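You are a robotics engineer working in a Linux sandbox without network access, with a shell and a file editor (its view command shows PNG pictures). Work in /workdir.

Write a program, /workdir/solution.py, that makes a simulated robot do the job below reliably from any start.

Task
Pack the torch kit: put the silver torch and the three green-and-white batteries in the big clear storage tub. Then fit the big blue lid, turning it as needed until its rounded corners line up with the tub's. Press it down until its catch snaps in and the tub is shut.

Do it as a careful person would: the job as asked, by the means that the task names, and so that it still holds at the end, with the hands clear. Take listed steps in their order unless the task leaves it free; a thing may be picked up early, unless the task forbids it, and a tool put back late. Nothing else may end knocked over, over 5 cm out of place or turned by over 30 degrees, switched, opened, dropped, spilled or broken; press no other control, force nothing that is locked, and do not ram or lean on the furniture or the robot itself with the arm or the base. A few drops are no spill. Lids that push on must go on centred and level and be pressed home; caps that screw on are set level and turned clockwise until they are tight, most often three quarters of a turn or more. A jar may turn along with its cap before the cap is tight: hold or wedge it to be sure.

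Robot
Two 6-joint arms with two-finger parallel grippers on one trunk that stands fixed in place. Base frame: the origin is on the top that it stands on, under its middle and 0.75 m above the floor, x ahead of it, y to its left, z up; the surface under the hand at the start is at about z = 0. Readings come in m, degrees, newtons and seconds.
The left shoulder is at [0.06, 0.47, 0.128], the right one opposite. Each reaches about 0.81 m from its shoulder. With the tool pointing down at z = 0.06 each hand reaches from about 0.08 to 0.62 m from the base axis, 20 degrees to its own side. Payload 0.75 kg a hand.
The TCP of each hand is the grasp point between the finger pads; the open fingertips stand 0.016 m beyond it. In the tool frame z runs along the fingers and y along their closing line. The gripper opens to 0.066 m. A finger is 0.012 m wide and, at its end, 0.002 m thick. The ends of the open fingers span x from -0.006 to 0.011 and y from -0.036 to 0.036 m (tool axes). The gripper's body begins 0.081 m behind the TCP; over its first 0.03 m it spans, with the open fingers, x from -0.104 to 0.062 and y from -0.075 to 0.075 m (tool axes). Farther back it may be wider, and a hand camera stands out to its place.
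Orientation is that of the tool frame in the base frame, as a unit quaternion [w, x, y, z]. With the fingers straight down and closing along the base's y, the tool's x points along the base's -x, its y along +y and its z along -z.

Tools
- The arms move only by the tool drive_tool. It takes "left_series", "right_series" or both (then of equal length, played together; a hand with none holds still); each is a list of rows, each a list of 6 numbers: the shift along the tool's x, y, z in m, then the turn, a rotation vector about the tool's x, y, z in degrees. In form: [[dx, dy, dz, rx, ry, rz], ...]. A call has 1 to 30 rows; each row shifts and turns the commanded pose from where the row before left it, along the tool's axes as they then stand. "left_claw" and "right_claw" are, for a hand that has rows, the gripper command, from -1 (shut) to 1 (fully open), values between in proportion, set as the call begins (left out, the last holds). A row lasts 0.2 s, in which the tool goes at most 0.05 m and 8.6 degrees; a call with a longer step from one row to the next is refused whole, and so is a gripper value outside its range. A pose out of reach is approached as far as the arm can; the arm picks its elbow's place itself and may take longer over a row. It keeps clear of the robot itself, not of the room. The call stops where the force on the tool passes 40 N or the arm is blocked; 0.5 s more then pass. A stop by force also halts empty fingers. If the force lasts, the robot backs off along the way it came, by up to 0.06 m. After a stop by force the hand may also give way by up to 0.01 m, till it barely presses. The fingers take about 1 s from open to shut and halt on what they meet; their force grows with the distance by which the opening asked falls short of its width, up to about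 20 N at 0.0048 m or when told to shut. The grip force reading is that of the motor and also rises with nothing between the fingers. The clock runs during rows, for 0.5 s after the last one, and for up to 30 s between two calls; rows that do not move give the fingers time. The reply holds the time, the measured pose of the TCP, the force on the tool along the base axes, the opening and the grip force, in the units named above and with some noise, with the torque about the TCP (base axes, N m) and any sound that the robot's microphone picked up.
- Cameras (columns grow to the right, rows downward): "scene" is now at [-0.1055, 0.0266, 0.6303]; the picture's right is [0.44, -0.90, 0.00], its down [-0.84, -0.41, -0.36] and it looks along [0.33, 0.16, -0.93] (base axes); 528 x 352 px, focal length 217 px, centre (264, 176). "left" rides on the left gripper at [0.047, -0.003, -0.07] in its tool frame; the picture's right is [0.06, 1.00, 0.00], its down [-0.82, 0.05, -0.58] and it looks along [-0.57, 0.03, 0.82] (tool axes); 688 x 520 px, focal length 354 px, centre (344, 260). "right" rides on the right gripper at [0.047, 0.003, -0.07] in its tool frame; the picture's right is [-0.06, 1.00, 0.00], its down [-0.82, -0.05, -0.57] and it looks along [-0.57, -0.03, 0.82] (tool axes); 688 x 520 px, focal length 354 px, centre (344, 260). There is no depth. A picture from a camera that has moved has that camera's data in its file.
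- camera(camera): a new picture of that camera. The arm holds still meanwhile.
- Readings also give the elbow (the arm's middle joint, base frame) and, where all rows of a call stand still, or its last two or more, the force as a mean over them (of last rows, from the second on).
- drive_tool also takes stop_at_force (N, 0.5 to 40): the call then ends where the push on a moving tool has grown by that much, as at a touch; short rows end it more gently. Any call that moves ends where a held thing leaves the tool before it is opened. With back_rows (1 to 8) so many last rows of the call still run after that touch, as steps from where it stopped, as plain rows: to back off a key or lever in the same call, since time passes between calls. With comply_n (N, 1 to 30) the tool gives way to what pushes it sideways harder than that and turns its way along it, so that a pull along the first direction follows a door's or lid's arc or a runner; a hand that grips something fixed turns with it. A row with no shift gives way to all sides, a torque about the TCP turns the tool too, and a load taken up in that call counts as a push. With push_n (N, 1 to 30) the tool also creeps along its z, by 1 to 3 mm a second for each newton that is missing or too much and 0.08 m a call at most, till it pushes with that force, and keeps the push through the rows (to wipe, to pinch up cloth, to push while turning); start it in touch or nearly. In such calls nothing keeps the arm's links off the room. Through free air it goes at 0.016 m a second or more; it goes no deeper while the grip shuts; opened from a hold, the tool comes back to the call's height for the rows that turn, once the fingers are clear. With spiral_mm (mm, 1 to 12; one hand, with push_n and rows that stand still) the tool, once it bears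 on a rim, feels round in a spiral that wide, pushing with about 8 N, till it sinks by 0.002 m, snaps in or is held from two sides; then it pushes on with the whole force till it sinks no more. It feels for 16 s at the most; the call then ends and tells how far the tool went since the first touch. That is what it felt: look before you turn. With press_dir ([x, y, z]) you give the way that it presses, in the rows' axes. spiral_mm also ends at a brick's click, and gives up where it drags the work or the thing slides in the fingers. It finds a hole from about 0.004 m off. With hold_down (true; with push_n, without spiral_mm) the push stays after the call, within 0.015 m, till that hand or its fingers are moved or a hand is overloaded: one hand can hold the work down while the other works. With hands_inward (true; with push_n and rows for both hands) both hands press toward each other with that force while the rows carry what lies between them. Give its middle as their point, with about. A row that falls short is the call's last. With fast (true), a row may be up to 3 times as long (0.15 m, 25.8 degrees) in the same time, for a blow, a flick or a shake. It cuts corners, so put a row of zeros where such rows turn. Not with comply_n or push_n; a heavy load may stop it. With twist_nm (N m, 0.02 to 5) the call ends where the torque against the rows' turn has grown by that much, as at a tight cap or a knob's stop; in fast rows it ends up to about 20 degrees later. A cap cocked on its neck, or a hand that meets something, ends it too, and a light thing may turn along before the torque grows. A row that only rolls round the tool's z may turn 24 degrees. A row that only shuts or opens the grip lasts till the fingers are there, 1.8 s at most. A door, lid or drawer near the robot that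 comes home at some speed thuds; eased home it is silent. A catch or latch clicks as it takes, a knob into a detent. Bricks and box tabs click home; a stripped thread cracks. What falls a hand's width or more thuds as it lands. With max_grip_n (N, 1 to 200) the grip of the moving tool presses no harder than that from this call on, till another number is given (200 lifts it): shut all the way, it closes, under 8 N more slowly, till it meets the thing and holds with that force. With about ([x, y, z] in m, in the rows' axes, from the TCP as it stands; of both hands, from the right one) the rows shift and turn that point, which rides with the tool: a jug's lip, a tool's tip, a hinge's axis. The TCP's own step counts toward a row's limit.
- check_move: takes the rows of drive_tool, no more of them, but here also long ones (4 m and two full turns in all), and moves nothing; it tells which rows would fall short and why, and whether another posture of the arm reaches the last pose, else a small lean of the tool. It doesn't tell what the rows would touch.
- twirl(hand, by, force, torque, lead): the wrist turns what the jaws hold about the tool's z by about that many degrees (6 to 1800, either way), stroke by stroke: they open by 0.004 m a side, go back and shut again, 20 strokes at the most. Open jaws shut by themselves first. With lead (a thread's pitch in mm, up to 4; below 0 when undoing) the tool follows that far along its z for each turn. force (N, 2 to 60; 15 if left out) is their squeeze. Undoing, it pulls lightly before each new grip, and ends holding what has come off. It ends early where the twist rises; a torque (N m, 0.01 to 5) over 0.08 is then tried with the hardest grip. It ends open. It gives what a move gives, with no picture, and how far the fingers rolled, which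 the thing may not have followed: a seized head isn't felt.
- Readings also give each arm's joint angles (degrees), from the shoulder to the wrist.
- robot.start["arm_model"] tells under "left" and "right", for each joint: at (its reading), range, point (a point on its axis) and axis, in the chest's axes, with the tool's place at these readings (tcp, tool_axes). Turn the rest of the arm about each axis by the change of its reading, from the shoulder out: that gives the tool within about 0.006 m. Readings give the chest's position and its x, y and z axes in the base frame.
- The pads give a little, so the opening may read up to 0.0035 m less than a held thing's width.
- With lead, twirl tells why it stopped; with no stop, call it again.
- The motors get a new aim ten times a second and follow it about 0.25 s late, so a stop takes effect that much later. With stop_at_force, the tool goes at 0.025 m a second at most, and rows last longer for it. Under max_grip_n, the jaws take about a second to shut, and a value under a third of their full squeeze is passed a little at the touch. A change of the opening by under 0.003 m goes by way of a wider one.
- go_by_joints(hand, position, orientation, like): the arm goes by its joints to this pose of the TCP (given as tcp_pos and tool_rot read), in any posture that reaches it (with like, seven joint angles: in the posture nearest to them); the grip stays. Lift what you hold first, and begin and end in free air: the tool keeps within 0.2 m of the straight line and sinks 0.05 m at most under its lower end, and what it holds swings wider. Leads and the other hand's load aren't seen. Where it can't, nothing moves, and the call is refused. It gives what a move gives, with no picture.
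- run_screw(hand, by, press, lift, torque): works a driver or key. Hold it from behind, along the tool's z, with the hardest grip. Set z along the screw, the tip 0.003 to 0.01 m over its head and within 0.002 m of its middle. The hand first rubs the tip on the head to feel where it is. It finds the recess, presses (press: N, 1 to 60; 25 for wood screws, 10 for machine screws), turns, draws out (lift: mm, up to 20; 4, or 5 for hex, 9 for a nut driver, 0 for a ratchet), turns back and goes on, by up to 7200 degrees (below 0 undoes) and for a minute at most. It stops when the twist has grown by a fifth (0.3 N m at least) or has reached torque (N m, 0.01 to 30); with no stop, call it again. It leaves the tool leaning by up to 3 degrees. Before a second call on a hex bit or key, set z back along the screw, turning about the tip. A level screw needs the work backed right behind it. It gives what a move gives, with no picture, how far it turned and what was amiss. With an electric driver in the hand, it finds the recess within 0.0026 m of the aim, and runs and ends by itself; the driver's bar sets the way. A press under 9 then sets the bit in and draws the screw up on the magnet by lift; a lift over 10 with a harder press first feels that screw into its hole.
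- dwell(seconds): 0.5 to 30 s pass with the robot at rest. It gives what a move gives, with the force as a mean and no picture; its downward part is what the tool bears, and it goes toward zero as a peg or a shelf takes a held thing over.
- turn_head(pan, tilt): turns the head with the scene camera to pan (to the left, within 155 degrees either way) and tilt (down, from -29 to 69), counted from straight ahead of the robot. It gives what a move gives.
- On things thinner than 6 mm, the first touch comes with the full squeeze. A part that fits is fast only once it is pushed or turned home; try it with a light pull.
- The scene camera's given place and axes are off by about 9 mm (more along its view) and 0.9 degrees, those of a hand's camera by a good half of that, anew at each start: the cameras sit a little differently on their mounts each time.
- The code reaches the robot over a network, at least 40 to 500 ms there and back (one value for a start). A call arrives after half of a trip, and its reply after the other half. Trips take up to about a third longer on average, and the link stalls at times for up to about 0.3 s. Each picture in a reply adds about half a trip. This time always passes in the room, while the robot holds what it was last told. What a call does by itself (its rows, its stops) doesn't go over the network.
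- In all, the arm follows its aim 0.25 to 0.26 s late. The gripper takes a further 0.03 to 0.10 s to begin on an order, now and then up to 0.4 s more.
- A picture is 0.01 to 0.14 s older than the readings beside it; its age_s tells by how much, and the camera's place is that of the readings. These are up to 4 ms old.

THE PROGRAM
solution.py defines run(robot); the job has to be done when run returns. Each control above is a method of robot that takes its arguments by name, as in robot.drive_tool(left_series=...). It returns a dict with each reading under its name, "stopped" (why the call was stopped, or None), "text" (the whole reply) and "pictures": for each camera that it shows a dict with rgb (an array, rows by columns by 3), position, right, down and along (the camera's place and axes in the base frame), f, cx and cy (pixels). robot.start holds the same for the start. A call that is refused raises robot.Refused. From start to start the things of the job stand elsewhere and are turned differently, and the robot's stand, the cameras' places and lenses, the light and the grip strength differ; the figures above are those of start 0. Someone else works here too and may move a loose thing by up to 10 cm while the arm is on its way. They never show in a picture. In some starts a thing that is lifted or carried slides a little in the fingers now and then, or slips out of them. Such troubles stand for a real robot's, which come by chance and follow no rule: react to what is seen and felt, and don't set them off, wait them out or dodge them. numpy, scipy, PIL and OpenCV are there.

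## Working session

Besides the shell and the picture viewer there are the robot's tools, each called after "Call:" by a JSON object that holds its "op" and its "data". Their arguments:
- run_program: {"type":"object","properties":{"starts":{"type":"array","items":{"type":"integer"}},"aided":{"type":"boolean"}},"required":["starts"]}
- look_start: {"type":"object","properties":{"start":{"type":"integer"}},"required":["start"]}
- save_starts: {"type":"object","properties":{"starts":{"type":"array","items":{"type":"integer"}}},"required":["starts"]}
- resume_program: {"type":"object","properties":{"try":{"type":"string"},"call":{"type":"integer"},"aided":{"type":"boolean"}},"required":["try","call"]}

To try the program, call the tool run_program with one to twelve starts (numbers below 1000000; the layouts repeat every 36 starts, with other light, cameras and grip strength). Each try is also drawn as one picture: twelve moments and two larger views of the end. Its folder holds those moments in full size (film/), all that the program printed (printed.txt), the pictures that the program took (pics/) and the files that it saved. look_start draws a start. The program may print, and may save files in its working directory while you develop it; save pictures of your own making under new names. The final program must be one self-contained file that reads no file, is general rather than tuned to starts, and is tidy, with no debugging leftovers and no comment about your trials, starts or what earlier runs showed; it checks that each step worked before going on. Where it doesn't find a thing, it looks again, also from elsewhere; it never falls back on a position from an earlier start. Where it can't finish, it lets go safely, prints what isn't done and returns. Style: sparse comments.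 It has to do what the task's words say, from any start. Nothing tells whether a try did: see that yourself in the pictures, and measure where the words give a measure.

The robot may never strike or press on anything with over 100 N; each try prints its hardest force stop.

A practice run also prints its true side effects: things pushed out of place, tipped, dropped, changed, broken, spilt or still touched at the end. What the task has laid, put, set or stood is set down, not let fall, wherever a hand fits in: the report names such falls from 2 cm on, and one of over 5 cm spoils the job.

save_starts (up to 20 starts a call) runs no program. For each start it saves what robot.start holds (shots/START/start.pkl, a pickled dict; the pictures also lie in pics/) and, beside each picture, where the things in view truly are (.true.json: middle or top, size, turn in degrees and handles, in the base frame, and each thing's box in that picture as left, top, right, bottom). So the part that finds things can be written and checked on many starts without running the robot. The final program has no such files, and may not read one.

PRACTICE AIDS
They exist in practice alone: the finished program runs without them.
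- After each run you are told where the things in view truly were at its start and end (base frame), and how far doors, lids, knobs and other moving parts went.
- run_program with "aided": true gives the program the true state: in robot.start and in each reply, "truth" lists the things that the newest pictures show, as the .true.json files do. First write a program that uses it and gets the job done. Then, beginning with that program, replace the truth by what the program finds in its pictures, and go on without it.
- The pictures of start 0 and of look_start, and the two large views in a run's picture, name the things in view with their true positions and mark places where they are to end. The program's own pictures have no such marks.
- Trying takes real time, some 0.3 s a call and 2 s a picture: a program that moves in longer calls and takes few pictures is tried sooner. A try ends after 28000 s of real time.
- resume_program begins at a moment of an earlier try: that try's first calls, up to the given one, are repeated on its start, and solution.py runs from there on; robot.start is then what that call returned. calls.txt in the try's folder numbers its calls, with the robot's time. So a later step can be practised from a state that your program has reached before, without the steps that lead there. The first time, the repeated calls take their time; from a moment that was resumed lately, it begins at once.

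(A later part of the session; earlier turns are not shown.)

```bash
cd /workdir; ls runs/028_start0/pics | head -50; cat /tmp/v.py; python dev/why.py 028_start0:91:156:462; python dev/why.py 028_start1:106:47:389
```

```text
000_left.json
000_left.png
000_right.json
000_right.png
000_scene.json
000_scene.png
005_scene.json
005_scene.png
007_scene.json
007_scene.png
009_scene.json
009_scene.png
011_scene.json
011_scene.png
014_left.json
014_left.png
015_scene.json
015_scene.png
018_left.json
018_left.png
021_left.json
021_left.png
024_left.json
024_left.png
027_left.json
027_left.png
030_left.json
030_left.png
033_left.json
033_left.png
039_right.json
039_right.png
040_scene.json
040_scene.png
043_right.json
043_right.png
046_right.json
046_right.png
048_right.json
048_right.png
051_right.json
051_right.png
054_right.json
054_right.png
057_right.json
057_right.png
060_scene.json
060_scene.png
062_scene.json
062_scene.png
import sys
exec(open('dev/rep.py').read())
R=Run(sys.argv[1]); 0
show([R.P[int(n)]['data']['rgb'] for n in sys.argv[2:]],cols=min(3,len(sys.argv)-2),sc=0.6)
for n in sys.argv[2:]: print(n,[(t['name'],t['centre'],t['yaw'],t['tilt']) for t in R.P[int(n)]['truth'] or [] if t['name'] in('torch','clear storage tub','blue tub lid')])
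yaw 138 [('battery', array([229., 231.,   7.]), 168), ('battery', array([ 57., 322.,   7.]), -106), ('battery', array([156., 462.,   7.]), 139), ('torch', array([242.,  43.,  18.]), 39)] [array([219., 403.]), array([318., 569.]), array([224., 402.]), array([311., 573.])] [-1.278 -0.274  0.173  3.547 -1.316  3.176]
holds [(array([12., -0., 20.]), np.float64(0.5)), (array([11., -0., 22.]), np.float64(0.7)), (array([13., -0., 18.]), np.float64(0.9)), (array([-12.,   0.,  20.]), np.float64(1.2)), (array([-11.,   0.,  22.]), np.float64(1.6)), (array([-13.,   0.,  18.]), np.float64(1.7)), (array([-10.,   0.,  24.]), np.float64(1.8)), (array([-11.,   0.,   2.]), np.float64(2.0)), (array([10.,  0.,  1.]), np.float64(2.1)), (array([14., -0., 16.]), np.float64(2.4)), (array([-14.,   0.,  16.]), np.float64(3.1)), (array([ 8., -0., -0.]), np.float64(3.2)), (array([-8.,  0., 25.]), np.float64(3.2)), (array([11., -0.,  2.]), np.float64(3.3)), (array([15., -0., 12.]), np.float64(0.3)), (array([15., -0., 14.]), np.float64(0.3)), (array([-12.,   0.,   3.]), np.float64(0.5)), (array([-13.,   0.,   4.]), np.float64(0.5)), (array([-14.,   0.,   5.]), np.float64(0.9)), (array([15., -0.,  9.]), np.float64(1.8)), (array([-15.,   0.,   7.]), np.float64(2.1)), (array([-15.,   0.,  12.]), np.float64(3.1))]
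drag
  3.2 at[99 38 3 18 77 99 13 9] lead[99 38 3 18 29 99 13 9] stroke[99 38 3 18 47 99 13 4] c2.2 p[178. 450.  16.] z[-64.  19. -74.] roll 0 o32 s[30. 18.  0.]
  2.9 at[74 28 3 50 96 99 18 7] lead[74 13 3 50 54 99 18 4] stroke[52 27 3 50 66 99 18 3] c3.4 p[178. 451.  18.] z[-57.  13. -81.] roll -8 o36 s[30. 18.  0.]
  2.6 at[99 38 3 38 77 99 18 7] lead[99 38 3 38 34 99 18 4] stroke[99 38 3 38 47 99 18 3] c2.8 p[178. 451.  18.] z[-57.  13. -81.] roll 8 o36 s[30. 18.  0.]
  1.1 at[99 38 4 18 77 99 15 7] lead[99 38 4 18 31 99 15 7] stroke[99 38 4 18 47 99 15 1] c2.5 p[179. 448.  17.] z[-61.  29. -74.] roll 8 o32 s[30. 18.  0.]
  1.1 at[42 25 4 37 87 99 15 7] lead[39 9 4 37 41 99 15 7] stroke[20 23 4 37 57 99 15 1] c3.4 p[179. 448.  17.] z[-61.  29. -74.] roll -8 o32 s[30. 18.  0.]
  1.0 at[46 28 1 50 99 99 12 11] lead[43 13 1 50 69 99 12 11] stroke[19 27 1 50 78 99 12 3] c2.9 p[178. 448.  18.] z[-52.  27. -81.] roll -8 o32 s[30. 18.  0.]
shove
  0.2 at[99 38 2 54 99 99 3 7] lead[99 38 2 54 99 93 3 7] stroke[99 38 1 54 99 99 3 0] c2.1 p[181. 408.  21.] z[ -6.  52. -85.] roll 24 o14 s[29. 58.  0.]
  0.2 at[99 29 2 55 99 99 3 7] lead[99 24 2 55 99 99 3 7] stroke[99 17 1 55 99 99 2 0] c2.1 p[181. 408.  21.] z[ -6.  52. -85.] roll -24 o14 s[29. 58.  0.]
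  0.2 at[99 38 6 48 99 99 3 7] lead[99 38 6 48 87 90 3 7] stroke[99 38 6 48 90 99 3 0] c2.1 p[182. 407.  21.] z[-16.  57. -81.] roll 24 o14 s[29. 58.  0.]
  0.2 at[99 31 6 49 99 99 3 7] lead[99 20 6 49 99 99 3 7] stroke[99 31 6 49 99 99 3 0] c2.1 p[182. 407.  21.] z[-16.  57. -81.] roll -24 o14 s[29. 58.  0.]
  0.1 at[99 29 2 55 99 99 3 7] lead[99 24 2 55 99 99 3 7] stroke[99 20 1 55 99 99 3 0] c3.2 p[181. 408.  21.] z[ -6.  52. -85.] roll -24 o14 s[14. 29.  0.]
  0.1 at[99 38 2 54 99 99 3 7] lead[99 38 2 54 99 93 3 7] stroke[99 38 1 54 99 99 3 0] c3.2 p[181. 408.  21.] z[ -6.  52. -85.] roll 24 o14 s[14. 29.  0.]
  0.1 at[99 38 6 48 99 99 3 7] lead[99 38 6 48 87 90 3 7] stroke[99 38 6 48 99 99 3 0] c3.2 p[182. 407.  21.] z[-16.  57. -81.] roll 24 o14 s[14. 29.  0.]
  0.1 at[99 31 6 49 99 99 3 7] lead[99 20 6 49 99 99 3 7] stroke[99 31 6 49 99 99 3 0] c3.2 p[182. 407.  21.] z[-16.  57. -81.] roll -24 o14 s[14. 29.  0.]
  -0.2 at[99 28 9 42 99 96 3 6] lead[99 15 9 42 99 96 3 6] stroke[99 28 9 42 99 96 3 0] c3.2 p[184. 407.  20.] z[-26.  61. -75.] roll -24 o14 s[14. 29.  0.]
  -0.2 at[99 38 9 34 99 96 3 6] lead[99 38 9 34 76 91 3 6] stroke[99 38 9 34 94 96 3 0] c3.2 p[184. 407.  20.] z[-26.  61. -75.] roll 24 o14 s[14. 29.  0.]
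yaw 9 [('battery', array([189., 399.,   7.]), 53), ('battery', array([ 47., 389.,   7.]), 9), ('battery', array([314., 473.,   7.]), -53), ('torch', array([195.,  71.,  18.]), -139)] [array([243., 449.]), array([325., 604.]), array([316., 623.])] [-0.08  -0.128 -0.111  1.549  1.162 -1.616]
holds [(array([-13.,   0.,  18.]), np.float64(4.2)), (array([-15.,   0.,   9.]), np.float64(0.2)), (array([15., -0.,  8.]), np.float64(0.3)), (array([-15.,   0.,   8.]), np.float64(0.3)), (array([-15.,   0.,  12.]), np.float64(0.5)), (array([15., -0.,  9.]), np.float64(0.5)), (array([14., -0.,  5.]), np.float64(1.3)), (array([15., -0.,  7.]), np.float64(1.7)), (array([-15.,   0.,  14.]), np.float64(2.3)), (array([-15.,   0.,   7.]), np.float64(2.3))]
drag
  -2.2 at[99 20 -2 12 99 99 7 99] lead[99 4 -2 12 99 99 7 99] stroke[99 16 -2 12 99 99 7 99] c7.9 p[ 16. 373.  18.] z[ 72.  48. -51.] roll -24 o36 s[ -6. -35.   0.]
  -2.2 at[99 20 -2 12 99 99 7 99] lead[99 4 -2 12 99 99 7 99] stroke[99 15 -2 12 99 99 7 99] c7.9 p[ 16. 373.  18.] z[ 72.  48. -51.] roll -24 o36 s[-24. -25.   0.]
  -2.2 at[99 20 -2 12 99 99 7 99] lead[99 4 -2 12 99 99 7 99] stroke[95 18 -2 12 99 91 7 99] c7.9 p[ 16. 373.  18.] z[ 72.  48. -51.] roll -24 o36 s[ 15. -32.   0.]
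  -2.2 at[55 19 -2 12 99 99 4 99] lead[48 2 -2 12 99 99 4 99] stroke[40 16 -2 12 99 95 4 99] c5.7 p[ 19. 374.  17.] z[ 66.  52. -54.] roll -16 o36 s[ -6. -35.   0.]
  -2.2 at[55 19 -2 12 99 99 4 99] lead[48 2 -2 12 99 99 4 99] stroke[52 15 -2 12 99 99 4 99] c5.7 p[ 19. 374.  17.] z[ 66.  52. -54.] roll -16 o36 s[-24. -25.   0.]
  -2.2 at[55 19 -2 12 99 99 4 99] lead[48 2 -2 12 99 99 4 99] stroke[33 18 -2 12 99 83 4 99] c5.7 p[ 19. 374.  17.] z[ 66.  52. -54.] roll -16 o36 s[ 15. -32.   0.]
shove
  6.9 at[99 31 20 61 99 89 11 99] lead[99 21 20 61 99 62 11 99] stroke[71 31 19 61 99 54 7 99] c7.3 p[ 12. 339.  19.] z[ 11.  49. -86.] roll -12 o14 s[65. -6.  0.]
  6.7 at[99 31 20 61 99 89 11 99] lead[99 21 20 61 99 62 11 99] stroke[93 31 19 61 99 63 7 99] c7.2 p[ 12. 339.  19.] z[ 11.  49. -86.] roll -12 o14 s[45. -4.  0.]
  6.7 at[99 31 20 61 99 89 11 99] lead[99 21 20 61 99 62 11 99] stroke[43 30 20 61 99 46 7 99] c7.5 p[ 12. 339.  19.] z[ 11.  49. -86.] roll -12 o14 s[90. -8.  0.]
  6.6 at[99 31 20 61 99 89 11 99] lead[99 21 20 61 99 62 11 99] stroke[99 31 19 61 99 70 7 99] c7.1 p[ 12. 339.  19.] z[ 11.  49. -86.] roll -12 o14 s[32. -3.  0.]
  6.6 at[99 36 10 76 99 99 11 99] lead[99 29 10 76 99 82 11 99] stroke[99 27 8 76 99 85 7 99] c7.1 p[ 12. 341.  19.] z[ 16.  27. -95.] roll -12 o14 s[32. -3.  0.]
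  6.6 at[99 36 10 76 99 99 11 99] lead[99 29 10 76 99 82 11 99] stroke[99 22 8 76 99 78 7 99] c7.2 p[ 12. 341.  19.] z[ 16.  27. -95.] roll -12 o14 s[45. -4.  0.]
  5.5 at[99 36 13 59 99 99 10 99] lead[99 29 13 59 99 91 10 99] stroke[99 30 10 59 99 74 5 89] c8.1 p[ 10. 341.  21.] z[ 35.  30. -89.] roll -24 o14 s[65. -6.  0.]
  5.5 at[99 32 21 49 99 97 10 99] lead[99 22 21 49 99 71 10 99] stroke[99 31 19 49 99 58 5 99] c8.1 p[ 10. 338.  21.] z[ 28.  52. -81.] roll -24 o14 s[65. -6.  0.]
  5.5 at[99 28 18 49 99 61 10 99] lead[99 21 18 49 99 40 10 99] stroke[99 28 18 49 99 52 5 99] c8.1 p[ 18. 340.  21.] z[-43.  41. -81.] roll 24 o14 s[65. -6.  0.]
  5.4 at[99 36 13 59 99 99 10 99] lead[99 29 13 59 99 91 10 99] stroke[99 36 10 59 99 84 5 99] c8.0 p[ 10. 341.  21.] z[ 35.  30. -89.] roll -24 o14 s[45. -4.  0.]
```

View /workdir/start0/pics/000_scene.png

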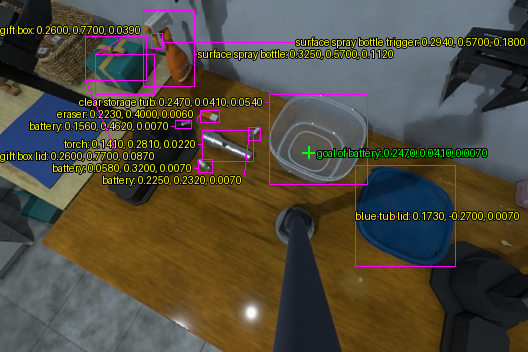

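Call:
{"op": "run_program", "data": {"starts": [0,1,5,35,34,9,10,15], "aided": true}}

```text
start 0: the program ran to its end; ended at 672 s after 341 calls; force stops 0; side effects: none; picture: runs/033_start0/film.png
truly, at the start (base frame, m): torch middle [0.141, 0.281, 0.022], turned 89.0 degrees; clear storage tub middle [0.247, 0.041, 0.054], turned -93.0 degrees; battery middle [0.058, 0.32, 0.007], turned -109.0 degrees; battery middle [0.225, 0.232, 0.007], turned 167.0 degrees; battery middle [0.156, 0.462, 0.007], turned 139.0 degrees; surface spray bottle trigger middle [0.294, 0.57, 0.18], turned to -0.0 degrees (shut 0.0, open 20.0); surface spray bottle middle [0.325, 0.57, 0.112], turned 0.0 degrees; blue tub lid middle [0.173, -0.27, 0.007], turned -90.0 degrees; eraser middle [0.223, 0.4, 0.006], turned -90.0 degrees; gift box lid middle [0.26, 0.77, 0.087], turned -84.0 degrees; gift box middle [0.26, 0.77, 0.039], turned -84.0 degrees
truly, at the end (base frame, m): clear storage tub middle [0.243, 0.043, 0.054], turned -92.0 degrees; surface spray bottle trigger middle [0.294, 0.57, 0.18], turned to -0.0 degrees (shut 0.0, open 20.0); surface spray bottle middle [0.325, 0.57, 0.112], turned 0.0 degrees; eraser middle [0.223, 0.4, 0.006], turned -90.0 degrees; battery middle [0.344, -0.588, 0.011], turned -90.0 degrees; pink battery box lid middle [0.37, -0.61, 0.028], turned to -0.0 degrees (shut 0.0, open 110.0); pink battery box middle [0.37, -0.61, 0.011], turned -90.0 degrees; battery middle [0.396, -0.598, 0.011], turned -89.0 degrees; battery middle [0.369, -0.635, 0.011], turned -93.0 degrees; gift box lid middle [0.26, 0.77, 0.087], turned -84.0 degrees; gift box middle [0.26, 0.77, 0.039], turned -84.0 degrees
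truly, parts that move: surface spray bottle trigger turns from 0 (shut) to 20 (open) degrees: -0 at the start, -0 to -0 on the way, -0 at the end; pink battery box lid turns from 0 (shut) to 110 (open) degrees: -0 at the start, -0 to -0 on the way, -0 at the end
Setback: stopped in row 5 (right hand): the held thing left the tool; the commanded pose is now the measured one
The tub is shut.

start 1: the program ran to its end; ended at 543 s after 219 calls; force stops 1, the hardest at 50 N; side effects: none; picture: runs/033_start1/film.png
truly, at the start (base frame, m): torch middle [0.231, 0.256, 0.022], turned -16.0 degrees; clear storage tub middle [0.191, 0.07, 0.054], turned -90.0 degrees; battery middle [0.047, 0.389, 0.007], turned 8.0 degrees; battery middle [0.309, 0.468, 0.007], turned -41.0 degrees; battery middle [0.184, 0.393, 0.007], turned 54.0 degrees; blue tub lid middle [0.191, -0.22, 0.007], turned -90.0 degrees; eraser middle [0.241, 0.45, 0.006], turned -90.0 degrees
truly, at the end (base frame, m): torch middle [0.211, 0.074, 0.026], turned -138.0 degrees; clear storage tub middle [0.191, 0.07, 0.054], turned -90.0 degrees; battery middle [0.071, 0.393, 0.007], turned 18.0 degrees; battery middle [0.309, 0.468, 0.007], turned -41.0 degrees; battery middle [0.165, 0.106, 0.011], turned 29.0 degrees; eraser middle [0.241, 0.45, 0.006], turned -90.0 degrees; battery middle [0.345, -0.538, 0.011], turned -90.0 degrees; pink battery box lid middle [0.37, -0.559, 0.028], turned to -0.0 degrees (shut 0.0, open 110.0); pink battery box middle [0.37, -0.559, 0.011], turned -90.0 degrees; battery middle [0.369, -0.585, 0.011], turned -93.0 degrees; battery middle [0.396, -0.548, 0.011], turned -89.0 degrees; surface spray bottle middle [0.325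, 0.62, 0.112], turned 0.0 degrees; blue tub lid middle [0.191, -0.22, 0.007], turned -90.0 degrees
truly, parts that move: pink battery box lid turns from 0 (shut) to 110 (open) degrees: -0 at the start, -0 to -0 on the way, -0 at the end; surface spray bottle trigger turns from 0 (shut) to 20 (open) degrees: -0 at the start, -0 to -0 on the way, -0 at the end
Setback: stopped in row 4 (left hand): the force on the tool passed its limit at 50 N (the readings are from after the stop); the commanded pose is now the measured one
Setback: no way to move the battery
Setback: no way to move the battery
Setback: no way to move the battery
Setback: no way to move the battery
Setback: no way to move the battery
Setback: no way to move the battery
Setback: no way to move the battery
too many setbacks

start 5: the program ran to its end; ended at 1522 s after 650 calls; force stops 1, the hardest at 42 N; side effects: none; picture: runs/033_start5/film.png
truly, at the start (base frame, m): torch middle [0.25, 0.284, 0.022], turned 63.0 degrees; clear storage tub middle [0.24, 0.062, 0.054], turned -90.0 degrees; battery middle [0.096, 0.374, 0.007], turned 59.0 degrees; battery middle [0.145, 0.337, 0.007], turned -82.0 degrees; battery middle [0.16, 0.449, 0.007], turned 52.0 degrees; surface spray bottle trigger middle [0.244, 0.57, 0.18], turned to -0.0 degrees (shut 0.0, open 20.0); surface spray bottle middle [0.275, 0.57, 0.112], turned 0.0 degrees; gift box lid middle [0.21, 0.77, 0.087], turned -84.0 degrees; pink battery box lid middle [0.32, -0.609, 0.028], turned to -0.0 degrees (shut 0.0, open 110.0); battery middle [0.295, -0.588, 0.011], turned -90.0 degrees; battery middle [0.319, -0.635, 0.011], turned -93.0 degrees; gift box middle [0.21, 0.77, 0.039], turned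 -84.0 degrees; pink battery box middle [0.32, -0.609, 0.011], turned -90.0 degrees; battery middle [0.346, -0.598, 0.011], turned -89.0 degrees; eraser middle [0.29, 0.442, 0.006], turned -90.0 degrees
truly, at the end (base frame, m): clear storage tub middle [0.238, 0.061, 0.054], turned -90.0 degrees; surface spray bottle trigger middle [0.244, 0.57, 0.18], turned to -0.0 degrees (shut 0.0, open 20.0); surface spray bottle middle [0.275, 0.57, 0.112], turned 0.0 degrees; eraser middle [0.29, 0.442, 0.006], turned -90.0 degrees; battery middle [0.295, -0.588, 0.011], turned -90.0 degrees; pink battery box lid middle [0.32, -0.609, 0.028], turned to -0.0 degrees (shut 0.0, open 110.0); pink battery box middle [0.32, -0.609, 0.011], turned -90.0 degrees; battery middle [0.346, -0.598, 0.011], turned -89.0 degrees; battery middle [0.319, -0.635, 0.011], turned -93.0 degrees; gift box lid middle [0.21, 0.77, 0.087], turned -84.0 degrees; gift box middle [0.21, 0.77, 0.039], turned -84.0 degrees
truly, parts that move: surface spray bottle trigger turns from 0 (shut) to 20 (open) degrees: -0 at the start, -0 to -0 on the way, -0 at the end; pink battery box lid turns from 0 (shut) to 110 (open) degrees: -0 at the start, -0 to -0 on the way, -0 at the end
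Setback: stopped in row 1 (left hand): the force on the tool passed its limit at 42 N (the readings are from after the stop); the commanded pose is now the measured one
Setback: stopped in row 9 (left hand): the held thing left the tool; the commanded pose is now the measured one
The tub is shut.

start 35: the program ran to its end; ended at 1944 s after 777 calls; force stops 6, the hardest at 45 N; side effects: toy tub/cap is still touched; picture: runs/033_start35/film.png
truly, at the start (base frame, m): torch middle [0.279, 0.219, 0.022], turned 23.0 degrees; clear storage tub middle [0.203, 0.02, 0.054], turned -90.0 degrees; battery middle [0.125, 0.225, 0.007], turned 78.0 degrees; battery middle [0.154, 0.421, 0.007], turned 37.0 degrees; battery middle [0.081, 0.384, 0.007], turned -94.0 degrees; surface spray bottle trigger middle [0.244, 0.57, 0.18], turned to -0.0 degrees (shut 0.0, open 20.0); surface spray bottle middle [0.275, 0.57, 0.112], turned 0.0 degrees; gift box lid middle [0.21, 0.77, 0.087], turned -84.0 degrees; blue tub lid middle [0.203, -0.27, 0.007], turned -90.0 degrees; gift box middle [0.21, 0.77, 0.039], turned -84.0 degrees; eraser middle [0.253, 0.4, 0.006], turned -90.0 degrees
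truly, at the end (base frame, m): torch middle [0.208, 0.023, 0.026], turned 134.0 degrees; clear storage tub middle [0.203, 0.022, 0.054], turned -90.0 degrees; battery middle [0.201, -0.038, 0.011], turned 56.0 degrees; battery middle [0.158, -0.024, 0.011], turned 47.0 degrees; battery middle [0.25, 0.062, 0.011], turned -152.0 degrees; blue tub lid middle [0.193, -0.272, 0.136], turned -89.0 degrees; battery middle [0.295, -0.588, 0.011], turned -90.0 degrees; pink battery box lid middle [0.32, -0.609, 0.028], turned to -0.0 degrees (shut 0.0, open 110.0); pink battery box middle [0.32, -0.609, 0.011], turned -90.0 degrees; eraser middle [0.253, 0.4, 0.006], turned -90.0 degrees; surface spray bottle middle [0.275, 0.57, 0.112], turned 0.0 degrees
truly, parts that move: surface spray bottle trigger turns from 0 (shut) to 20 (open) degrees: -0 at the start, -0 to -0 on the way, -0 at the end; pink battery box lid turns from 0 (shut) to 110 (open) degrees: -0 at the start, -0 to -0 on the way, -0 at the end
Setback: no way to push the battery out
Setback: the fingers did not get to the battery
Setback: stopped in row 4 (left hand): the force on the tool passed its limit at 41 N (the readings are from after the stop); the commanded pose is now the measured one
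Setback: stopped in row 4 (left hand): the force on the tool passed its limit at 45 N (the readings are from after the stop); the commanded pose is now the measured one
Setback: stopped in row 16 (right hand): the force on the tool passed its limit at 40 N (the readings are from after the stop); the commanded pose is now the measured one
Setback: stopped in row 8 (right hand): the force on the tool passed its limit at 40 N (the readings are from after the stop); the commanded pose is now the measured one
Setback: stopped in row 6 (right hand): the force on the tool passed its limit at 40 N (the readings are from after the stop); the commanded pose is now the measured one
Setback: stopped in row 8 (right hand): the force on the tool passed its limit at 40 N (the readings are from after the stop); the commanded pose is now the measured one
too many setbacks

start 34: the program ran to its end; ended at 955 s after 442 calls; force stops 1, the hardest at 42 N; side effects: none; picture: runs/033_start34/film.png
truly, at the start (base frame, m): torch middle [0.28, 0.037, 0.022], turned -90.0 degrees; clear storage tub middle [0.29, -0.163, 0.054], turned -90.0 degrees; battery middle [0.148, 0.127, 0.007], turned -88.0 degrees; battery middle [0.35, 0.121, 0.007], turned 97.0 degrees; battery middle [0.12, 0.245, 0.007], turned 46.0 degrees; surface spray bottle trigger middle [0.294, 0.52, 0.18], turned to -0.0 degrees (shut 0.0, open 20.0); surface spray bottle middle [0.325, 0.52, 0.112], turned 0.0 degrees; gift box lid middle [0.26, 0.72, 0.087], turned -84.0 degrees; blue tub lid middle [0.29, -0.453, 0.007], turned -90.0 degrees; gift box middle [0.26, 0.72, 0.039], turned -84.0 degrees; eraser middle [0.34, 0.217, 0.006], turned -90.0 degrees
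truly, at the end (base frame, m): torch middle [0.28, -0.152, 0.026], turned -138.0 degrees; clear storage tub middle [0.288, -0.159, 0.054], turned -89.0 degrees; battery middle [0.231, -0.119, 0.011], turned 97.0 degrees; battery middle [0.271, -0.104, 0.011], turned -45.0 degrees; surface spray bottle middle [0.325, 0.52, 0.112], turned 0.0 degrees; battery middle [0.345, -0.638, 0.011], turned -90.0 degrees; blue tub lid middle [0.288, -0.159, 0.107], turned -179.0 degrees; pink battery box lid middle [0.37, -0.659, 0.028], turned to -0.0 degrees (shut 0.0, open 110.0); pink battery box middle [0.37, -0.659, 0.011], turned -90.0 degrees; battery middle [0.396, -0.648, 0.011], turned -89.0 degrees; battery middle [0.369, -0.685, 0.011], turned -93.0 degrees; eraser middle [0.34, 0.217, 0.006], turned -90.0 degrees
truly, parts that move: surface spray bottle trigger turns from 0 (shut) to 20 (open) degrees: -0 at the start, -0 to -0 on the way, -0 at the end; pink battery box lid turns from 0 (shut) to 110 (open) degrees: -0 at the start, -0 to -0 on the way, -0 at the end; catch slides from 0 (shut) to 2 (open) mm: -0 at the start, -0 to -0 on the way, -0 at the end
Setback: the torch is not under the hand
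Setback: stopped in row 4 (right hand): the force on the tool passed its limit at 42 N (the readings are from after the stop); the commanded pose is now the measured one
The tub is shut.

start 9: the program ran to its end; ended at 662 s after 295 calls; force stops 0; side effects: none; picture: runs/033_start9/film.png
truly, at the start (base frame, m): torch middle [0.202, 0.192, 0.022], turned -10.0 degrees; clear storage tub middle [0.207, 0.008, 0.054], turned 176.0 degrees; battery middle [0.051, 0.336, 0.007], turned -51.0 degrees; battery middle [0.29, 0.338, 0.007], turned -108.0 degrees; battery middle [0.172, 0.355, 0.007], turned -168.0 degrees; surface spray bottle trigger middle [0.294, 0.57, 0.18], turned to -0.0 degrees (shut 0.0, open 20.0); eraser middle [0.238, 0.4, 0.006], turned -90.0 degrees; surface spray bottle middle [0.325, 0.57, 0.112], turned 0.0 degrees; pink battery box lid middle [0.37, -0.609, 0.028], turned to -0.0 degrees (shut 0.0, open 110.0); battery middle [0.345, -0.588, 0.011], turned -90.0 degrees; battery middle [0.396, -0.598, 0.011], turned -89.0 degrees; pink battery box middle [0.37, -0.609, 0.011], turned -90.0 degrees; battery middle [0.369, -0.635, 0.011], turned -93.0 degrees; blue tub lid middle [0.188, -0.27, 0.007], turned -90.0 degrees
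truly, at the end (base frame, m): clear storage tub middle [0.205, 0.007, 0.054], turned 176.0 degrees; surface spray bottle trigger middle [0.294, 0.57, 0.18], turned to -0.0 degrees (shut 0.0, open 20.0); surface spray bottle middle [0.325, 0.57, 0.112], turned 0.0 degrees; eraser middle [0.238, 0.4, 0.006], turned -90.0 degrees; battery middle [0.345, -0.588, 0.011], turned -90.0 degrees; pink battery box lid middle [0.37, -0.609, 0.028], turned to -0.0 degrees (shut 0.0, open 110.0); pink battery box middle [0.37, -0.609, 0.011], turned -90.0 degrees; gift box lid middle [0.26, 0.77, 0.087], turned -84.0 degrees; battery middle [0.396, -0.598, 0.011], turned -89.0 degrees; battery middle [0.369, -0.635, 0.011], turned -93.0 degrees; gift box middle [0.26, 0.77, 0.039], turned -84.0 degrees
truly, parts that move: surface spray bottle trigger turns from 0 (shut) to 20 (open) degrees: -0 at the start, -0 to -0 on the way, -0 at the end; pink battery box lid turns from 0 (shut) to 110 (open) degrees: -0 at the start, -0 to -0 on the way, -0 at the end
Setback: stopped in row 1 (right hand): the held thing left the tool; the commanded pose is now the measured one
The tub is shut.

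start 10: the program ran to its end; ended at 961 s after 423 calls; force stops 1, the hardest at 40 N; side effects: none; picture: runs/033_start10/film.png
truly, at the start (base frame, m): torch middle [0.246, 0.054, 0.022], turned 171.0 degrees; clear storage tub middle [0.29, -0.116, 0.054], turned -90.0 degrees; battery middle [0.293, 0.26, 0.007], turned -135.0 degrees; battery middle [0.216, 0.132, 0.007], turned -160.0 degrees; battery middle [0.38, 0.178, 0.007], turned 47.0 degrees; eraser middle [0.34, 0.264, 0.006], turned -90.0 degrees; blue tub lid middle [0.29, -0.406, 0.007], turned -90.0 degrees
truly, at the end (base frame, m): torch middle [0.29, -0.125, 0.026], turned 141.0 degrees; clear storage tub middle [0.29, -0.109, 0.054], turned -89.0 degrees; battery middle [0.265, -0.179, 0.011], turned -130.0 degrees; surface spray bottle trigger middle [0.294, 0.57, 0.18], turned to -0.0 degrees (shut 0.0, open 20.0); surface spray bottle middle [0.325, 0.57, 0.112], turned 0.0 degrees; battery middle [0.344, -0.588, 0.011], turned -90.0 degrees; pink battery box lid middle [0.37, -0.61, 0.028], turned to -0.0 degrees (shut 0.0, open 110.0); pink battery box middle [0.37, -0.61, 0.011], turned -90.0 degrees; battery middle [0.396, -0.598, 0.011], turned -89.0 degrees; battery middle [0.369, -0.635, 0.011], turned -93.0 degrees; eraser middle [0.34, 0.264, 0.006], turned -90.0 degrees; gift box middle [0.26, 0.77, 0.039], turned -84.0 degrees; blue tub lid middle [0.29, -0.109, 0.107], turned -86.0 degrees
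truly, parts that move: surface spray bottle trigger turns from 0 (shut) to 20 (open) degrees: -0 at the start, -0 to -0 on the way, -0 at the end; pink battery box lid turns from 0 (shut) to 110 (open) degrees: -0 at the start, -0 to -0 on the way, -0 at the end; catch slides from 0 (shut) to 2 (open) mm: -0 at the start, -0 to -0 on the way, -0 at the end
Setback: something is in the way
Setback: something is in the way
Setback: stopped in row 4 (right hand): the force on the tool passed its limit at 40 N (the readings are from after the stop); the commanded pose is now the measured one
The tub is shut.

start 15: the program ran to its end; ended at 506 s after 231 calls; force stops 8, the hardest at 40 N; side effects: toy tub/cap is still touched; picture: runs/033_start15/film.png
truly, at the start (base frame, m): torch middle [0.305, 0.153, 0.022], turned 170.0 degrees; clear storage tub middle [0.256, -0.03, 0.054], turned -90.0 degrees; battery middle [0.18, 0.214, 0.007], turned -66.0 degrees; battery middle [0.35, 0.277, 0.007], turned 110.0 degrees; battery middle [0.127, 0.258, 0.007], turned -127.0 degrees; surface spray bottle trigger middle [0.294, 0.52, 0.18], turned to -0.0 degrees (shut 0.0, open 20.0); eraser middle [0.306, 0.35, 0.006], turned -90.0 degrees; surface spray bottle middle [0.325, 0.52, 0.112], turned 0.0 degrees; blue tub lid middle [0.256, -0.32, 0.007], turned -90.0 degrees
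truly, at the end (base frame, m): torch middle [0.266, -0.03, 0.026], turned -119.0 degrees; clear storage tub middle [0.257, -0.034, 0.054], turned -89.0 degrees; battery middle [0.308, -0.075, 0.011], turned -155.0 degrees; battery middle [0.227, 0.017, 0.011], turned 77.0 degrees; battery middle [0.202, -0.034, 0.011], turned -42.0 degrees; blue tub lid middle [0.261, -0.321, 0.136], turned -95.0 degrees; battery middle [0.344, -0.638, 0.011], turned -90.0 degrees; pink battery box lid middle [0.37, -0.66, 0.028], turned to -0.0 degrees (shut 0.0, open 110.0); battery middle [0.396, -0.648, 0.011], turned -89.0 degrees; pink battery box middle [0.37, -0.66, 0.011], turned -90.0 degrees; battery middle [0.369, -0.685, 0.011], turned -93.0 degrees; eraser middle [0.306, 0.35, 0.006], turned -90.0 degrees; surface spray bottle middle [0.325, 0.52, 0.112], turned 0.0 degrees
truly, parts that move: surface spray bottle trigger turns from 0 (shut) to 20 (open) degrees: -0 at the start, -0 to -0 on the way, -0 at the end; pink battery box lid turns from 0 (shut) to 110 (open) degrees: -0 at the start, -0 to -0 on the way, -0 at the end
Setback: stopped in row 23 (right hand): the force on the tool passed its limit at 40 N (the readings are from after the stop); the commanded pose is now the measured one
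Setback: stopped in row 5 (right hand): the force on the tool passed its limit at 40 N (the readings are from after the stop); the commanded pose is now the measured one
Setback: stopped in row 13 (right hand): the force on the tool passed its limit at 40 N (the readings are from after the stop); the commanded pose is now the measured one
Setback: stopped in row 7 (right hand): the force on the tool passed its limit at 40 N (the readings are from after the stop); the commanded pose is now the measured one
Setback: stopped in row 10 (right hand): the force on the tool passed its limit at 40 N (the readings are from after the stop); the commanded pose is now the measured one
Setback: stopped in row 8 (right hand): the force on the tool passed its limit at 40 N (the readings are from after the stop); the commanded pose is now the measured one
Setback: stopped in row 7 (right hand): the force on the tool passed its limit at 40 N (the readings are from after the stop); the commanded pose is now the measured one
Setback: stopped in row 9 (right hand): the force on the tool passed its limit at 40 N (the readings are from after the stop); the commanded pose is now the measured one
too many setbacks
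```

```bash
cd /workdir; cat dev/pl.py; tail -42 runs/033_start15/log.txt | cut -c1-260
```

```text
exec(open('dev/rep.py').read())
for a in sys.argv[1:]:
    run,ns=a.split(':'); lo,hi=map(int,ns.split('-')); R=Run(run); print(run)
    for p in R.plays:
        if lo<=p['n']<=hi:
            K=R.K[p['arm']]; f=lambda q:K.forward(q+p['err'][:6]); bare=np.vstack([finger_spheres(p['w']),PALM])
            g=lambda q:(to_spheres(carried(bare,*K.forward(q[None]))-K.shoulder*[1,1,0],[KEEP_OUT])-bare[:,3]).min()*1e3
            print(p['n'],'r%d'%(len(p['aims'])-1),p['o'].get('stop_at_force',''),'aim',(f(p['aims'][-1])[0]*1e3).round(),'to',(f(p['after'])[0]*1e3).round(),'dq',np.degrees(p['after']-p['aims'][-1]),'F',np.round(p['F']),'w%.1f'%(p['w']*1e3),'ko %.0f/%.0f'%(g(p['aims'][-1]),g(p['after'])),(p['stopped'] or '')[11:30])
[ 346 #155]  see l battery at [348. 280.   7.] err [-1.6  3.2  0. ] yaw -1.1 sc 0.78 el 70
[ 364 #165]  took w 0.0130 from-plan [ 0.9 -0.2 -0.7] battery at [337. 277.  56.] err [-1.   3.1 -1. ] yaw -0.1 sc 0.81
[ 382 #174]  laid pos-plan [-1.6 -0.1 -0.1] lean 11 F [2.4, -1.9, 13.4]
[ 401 #179]  stock hidden 0 ['torch at [267. -32.  18.] err [ 0.6 -1.9 -4. ] yaw 2.0 sc 0.85', 'battery at [313. -71.   7.] err [ 5.4  3.6 -4. ] yaw -1.1 sc 0.74', 'battery at [229.  17.   7.] err [ 2.  -0.3 -4. ] yaw -0.3 sc 0.81', 'battery at [228. -53.   7.
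[ 401 #179]  pinch right elbow 124 c0.9 lean 18 roll 12 [   2.4 -122.8   20.6] seat right elbow 84 c0.1 lean 18 roll 11 [   5.4 -122.8  120.6]
[ 429 #184]  tub moved 5.5 tub at [262. -32.  -0.] err [ 4.8  2.  -0. ] yaw -0.6 sc 329.00
[ 429 #184]  reference [ 0.2 -1.1 -1.3] [ 0.  -0.7  0.5] 259.0
[ 454 #201]  took w 0.0153 from-plan [-0.6 -0.8  0.4] lid at [ 257. -322.   50.] err [ 5.2 -1.9  7.2] yaw 1.7 sc 113.00
[ 457 #204]  held lid at [ 264. -322.  161.] err [ 5.6 -1.4  4.3] yaw 0.7 sc 98.00 tilt 26 true [28] w 0.0147
[ 465 #205] STOP stopped in row 23 (right hand): the force on the tool passed its limit at 40 N (the readings are from after the stop); the commanded pose is now the measured one
[ 465 #205] drive trouble stopped in row 23 (right hand): the force on the tool passed its limit at 40 N (the readings are from after the stop); the commanded pose is now the measured one aim [ -3.4  11.9  97.5  12.3 113.   -6.1] read [ -3.7   8.2  99.   11.6 
[ 465 #205] Setback: stopped in row 23 (right hand): the force on the tool passed its limit at 40 N (the readings are from after the stop); the commanded pose is now the measured one
[ 465 #205] recover
[ 469 #208] STOP stopped in row 5 (right hand): the force on the tool passed its limit at 40 N (the readings are from after the stop); the commanded pose is now the measured one
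[ 469 #208] drive trouble stopped in row 5 (right hand): the force on the tool passed its limit at 40 N (the readings are from after the stop); the commanded pose is now the measured one aim [ -1.8  24.4 108.2  10.1  90.6 -12. ] read [ -3.5  10.2  99.7  10.9 1
[ 469 #208] Setback: stopped in row 5 (right hand): the force on the tool passed its limit at 40 N (the readings are from after the stop); the commanded pose is now the measured one
[ 469 #208] recover
[ 475 #211] STOP stopped in row 13 (right hand): the force on the tool passed its limit at 40 N (the readings are from after the stop); the commanded pose is now the measured one
[ 475 #211] drive trouble stopped in row 13 (right hand): the force on the tool passed its limit at 40 N (the readings are from after the stop); the commanded pose is now the measured one aim [ -2.3  24.4 108.2  10.1  90.6 -12. ] read [  2.8  14.1 103.6  11.1 
[ 475 #211] Setback: stopped in row 13 (right hand): the force on the tool passed its limit at 40 N (the readings are from after the stop); the commanded pose is now the measured one
[ 475 #211] recover
[ 480 #215] STOP stopped in row 7 (right hand): the force on the tool passed its limit at 40 N (the readings are from after the stop); the commanded pose is now the measured one
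[ 480 #215] drive trouble stopped in row 7 (right hand): the force on the tool passed its limit at 40 N (the readings are from after the stop); the commanded pose is now the measured one aim [ -2.3  24.4 108.2  10.1  90.6 -12. ] read [  1.7  13.  102.9  10.9 1
[ 480 #215] Setback: stopped in row 7 (right hand): the force on the tool passed its limit at 40 N (the readings are from after the stop); the commanded pose is now the measured one
[ 480 #215] recover
[ 487 #219] STOP stopped in row 10 (right hand): the force on the tool passed its limit at 40 N (the readings are from after the stop); the commanded pose is now the measured one
[ 487 #219] drive trouble stopped in row 10 (right hand): the force on the tool passed its limit at 40 N (the readings are from after the stop); the commanded pose is now the measured one aim [ -1.8  24.4 107.3  10.1  90.6 -12. ] read [ -2.9  16.9 107.6  13.2 
[ 487 #219] Setback: stopped in row 10 (right hand): the force on the tool passed its limit at 40 N (the readings are from after the stop); the commanded pose is now the measured one
[ 487 #219] recover
[ 493 #223] STOP stopped in row 8 (right hand): the force on the tool passed its limit at 40 N (the readings are from after the stop); the commanded pose is now the measured one
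[ 493 #223] drive trouble stopped in row 8 (right hand): the force on the tool passed its limit at 40 N (the readings are from after the stop); the commanded pose is now the measured one aim [ -1.8  24.4 108.2  10.1  90.6 -12. ] read [ -2.5  13.  104.1  11.9 1
[ 493 #223] Setback: stopped in row 8 (right hand): the force on the tool passed its limit at 40 N (the readings are from after the stop); the commanded pose is now the measured one
[ 493 #223] recover
[ 499 #227] STOP stopped in row 7 (right hand): the force on the tool passed its limit at 40 N (the readings are from after the stop); the commanded pose is now the measured one
[ 499 #227] drive trouble stopped in row 7 (right hand): the force on the tool passed its limit at 40 N (the readings are from after the stop); the commanded pose is now the measured one aim [ -1.8  24.4 108.2  10.1  90.6 -12. ] read [ -2.1  13.1 103.2  11.2 1
[ 499 #227] Setback: stopped in row 7 (right hand): the force on the tool passed its limit at 40 N (the readings are from after the stop); the commanded pose is now the measured one
[ 499 #227] recover
[ 505 #231] STOP stopped in row 9 (right hand): the force on the tool passed its limit at 40 N (the readings are from after the stop); the commanded pose is now the measured one
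[ 505 #231] drive trouble stopped in row 9 (right hand): the force on the tool passed its limit at 40 N (the readings are from after the stop); the commanded pose is now the measured one aim [ -1.8  24.4 108.2  10.1  90.6 -12. ] read [ -2.9  12.7 103.7  11.3 1
[ 505 #231] Setback: stopped in row 9 (right hand): the force on the tool passed its limit at 40 N (the readings are from after the stop); the commanded pose is now the measured one
[ 505 #231] too many setbacks
[ 505 #231] end rss 314 MB cpu 92 s
```

```bash
cd /workdir; for s in 0 1 5 35 34 9 10 15; do tail -1 runs/033_start$s/log.txt; done; grep -n -B6 -A3 "force on the tool" runs/033_start34/log.txt runs/033_start10/log.txt | cut -c1-260
```

```text
[ 671 #341] end rss 346 MB cpu 115 s
[ 543 #219] end rss 340 MB cpu 116 s
[1521 #650] end rss 469 MB cpu 240 s
[1943 #777] end rss 580 MB cpu 526 s
[ 955 #442] end rss 392 MB cpu 163 s
[ 661 #295] end rss 323 MB cpu 96 s
[ 960 #423] end rss 378 MB cpu 153 s
[ 505 #231] end rss 314 MB cpu 92 s
runs/033_start34/log.txt-48-[ 679 #268]  took w 0.0126 from-plan [ 0.1  0.  -0.7] battery at [183.  -4.  57.] err [ 6.7  2.7 -1.2] yaw 0.7 sc 0.75
runs/033_start34/log.txt-49-[ 699 #277]  laid pos-plan [-0.9 -0.1  0.4] lean 16 F [-2.6, -4.7, 8.8]
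runs/033_start34/log.txt-50-[ 706 #281]  stock hidden 1 ['battery at [ 340. -203.    7.] err [ 8.4  3.6 -4. ] yaw 1.5 sc 0.61', 'battery at [ 276. -100.    7.] err [ 3.6  5.6 -4. ] yaw 1.3 sc 0.76', 'battery at [ 236. -119.    7.] err [ 5.1  1.7 -4. ] yaw 0.9 
runs/033_start34/log.txt-51-[ 711 #283]  stock hidden 0 ['battery at [ 340. -203.    7.] err [ 8.4  3.6 -4. ] yaw 1.5 sc 0.61', 'battery at [ 276. -100.    7.] err [ 3.6  5.6 -4. ] yaw 1.3 sc 0.76', 'battery at [ 236. -119.    7.] err [ 5.1  1.7 -4. ] yaw 0.9 
runs/033_start34/log.txt-52-[ 711 #283]  pinch right elbow 136 c0.4 lean 30 roll 12 [  -7.5 -122.5   20.6] seat right elbow 119 c0.3 lean 30 roll 12 [  -5.9 -122.6  120.6]
runs/033_start34/log.txt-53-[ 731 #289]  reference [-1.2  1.4 -0.3] [ 0.4 -0.   0.9] 246.0
runs/033_start34/log.txt:54:[ 746 #298] STOP stopped in row 4 (right hand): the force on the tool passed its limit at 42 N (the readings are from after the stop); the commanded pose is now the measured one
runs/033_start34/log.txt:55:[ 746 #298] drive trouble stopped in row 4 (right hand): the force on the tool passed its limit at 42 N (the readings are from after the stop); the commanded pose is now the measured one aim [-45.1   5.5 139.2  50.2  38.  -89.2] rea
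runs/033_start34/log.txt:56:[ 746 #298] Setback: stopped in row 4 (right hand): the force on the tool passed its limit at 42 N (the readings are from after the stop); the commanded pose is now the measured one
runs/033_start34/log.txt-57-[ 746 #298] recover
runs/033_start34/log.txt-58-[ 767 #307] locate lid at [ 295. -454.    0.] err [ 5. -1.  0.] yaw 0.1 sc 146.00 tilt 0 [{'name': 'blue tub lid', 'centre': [0.29, -0.453, 0.007], 'size': [0.257, 0.257, 0.014], 'yaw': -90.0, 'tilt': 0, 'foot_top_z': [0.0, 0.014]}]
runs/033_start34/log.txt-59-[ 767 #307]  pinch right elbow 135 c0.3 lean 30 roll 12 [  -6.4 -122.6   20.6] seat right elbow 119 c0.2 lean 30 roll 12 [  -5.9 -122.6  120.6]
--
runs/033_start10/log.txt-49-[ 726 #299]  see l battery at [127.   3.   7.] err [-3.6 -1.7  0. ] yaw 0.0 sc 0.85 el 57
runs/033_start10/log.txt-50-[ 746 #311]  took w 0.0128 from-plan [-0.9  3.   2.1] battery at [123.  15.  59.] err [-4.2  1.   1.2] yaw 0.7 sc 0.84
runs/033_start10/log.txt-51-[ 767 #320]  laid pos-plan [ 0.5 -7.5  4.2] lean 40 F [-9.2, 19.0, 7.2]
runs/033_start10/log.txt-52-[ 787 #326]  stock hidden 0 ['battery at [290. -72.   7.] err [-2.6 -3.3 -4. ] yaw -0.5 sc 0.74', 'battery at [ 258. -188.    7.] err [-6.2 -6.9 -4. ] yaw 9.3 sc 0.84', 'torch at [ 262. -110.   18.] err [-27.4  16.6  -4. ] yaw -8.1 
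runs/033_start10/log.txt-53-[ 787 #326]  pinch right elbow 142 c0.3 lean 30 roll 12 [  -6.5 -122.6   20.6] seat right elbow 114 c0.2 lean 30 roll 11 [   1.  -122.7  120.6]
runs/033_start10/log.txt-54-[ 804 #331]  reference [ 0.7 -0.  -0.4] [ 0.4 -0.2 -2.4] 292.0
runs/033_start10/log.txt:55:[ 819 #340] STOP stopped in row 4 (right hand): the force on the tool passed its limit at 40 N (the readings are from after the stop); the commanded pose is now the measured one
runs/033_start10/log.txt:56:[ 819 #340] drive trouble stopped in row 4 (right hand): the force on the tool passed its limit at 40 N (the readings are from after the stop); the commanded pose is now the measured one aim [-36.9  -3.9 148.3  56.9  28.1 -80. ] rea
runs/033_start10/log.txt:57:[ 819 #340] Setback: stopped in row 4 (right hand): the force on the tool passed its limit at 40 N (the readings are from after the stop); the commanded pose is now the measured one
runs/033_start10/log.txt-58-[ 819 #340] recover
runs/033_start10/log.txt-59-[ 839 #349] locate lid at [ 284. -408.    0.] err [-6.2 -2.4  0. ] yaw -0.2 sc 186.00 tilt 0 [{'name': 'blue tub lid', 'centre': [0.29, -0.406, 0.007], 'size': [0.257, 0.257, 0.014], 'yaw': -90.0, 'tilt': 0, 'foot_top_z': [0.0, 0.01
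runs/033_start10/log.txt-60-[ 839 #349]  pinch right elbow 142 c0.2 lean 30 roll 12 [  -7.  -122.5   20.6] seat right elbow 114 c0.2 lean 30 roll 12 [   1.  -122.7  120.6]
```

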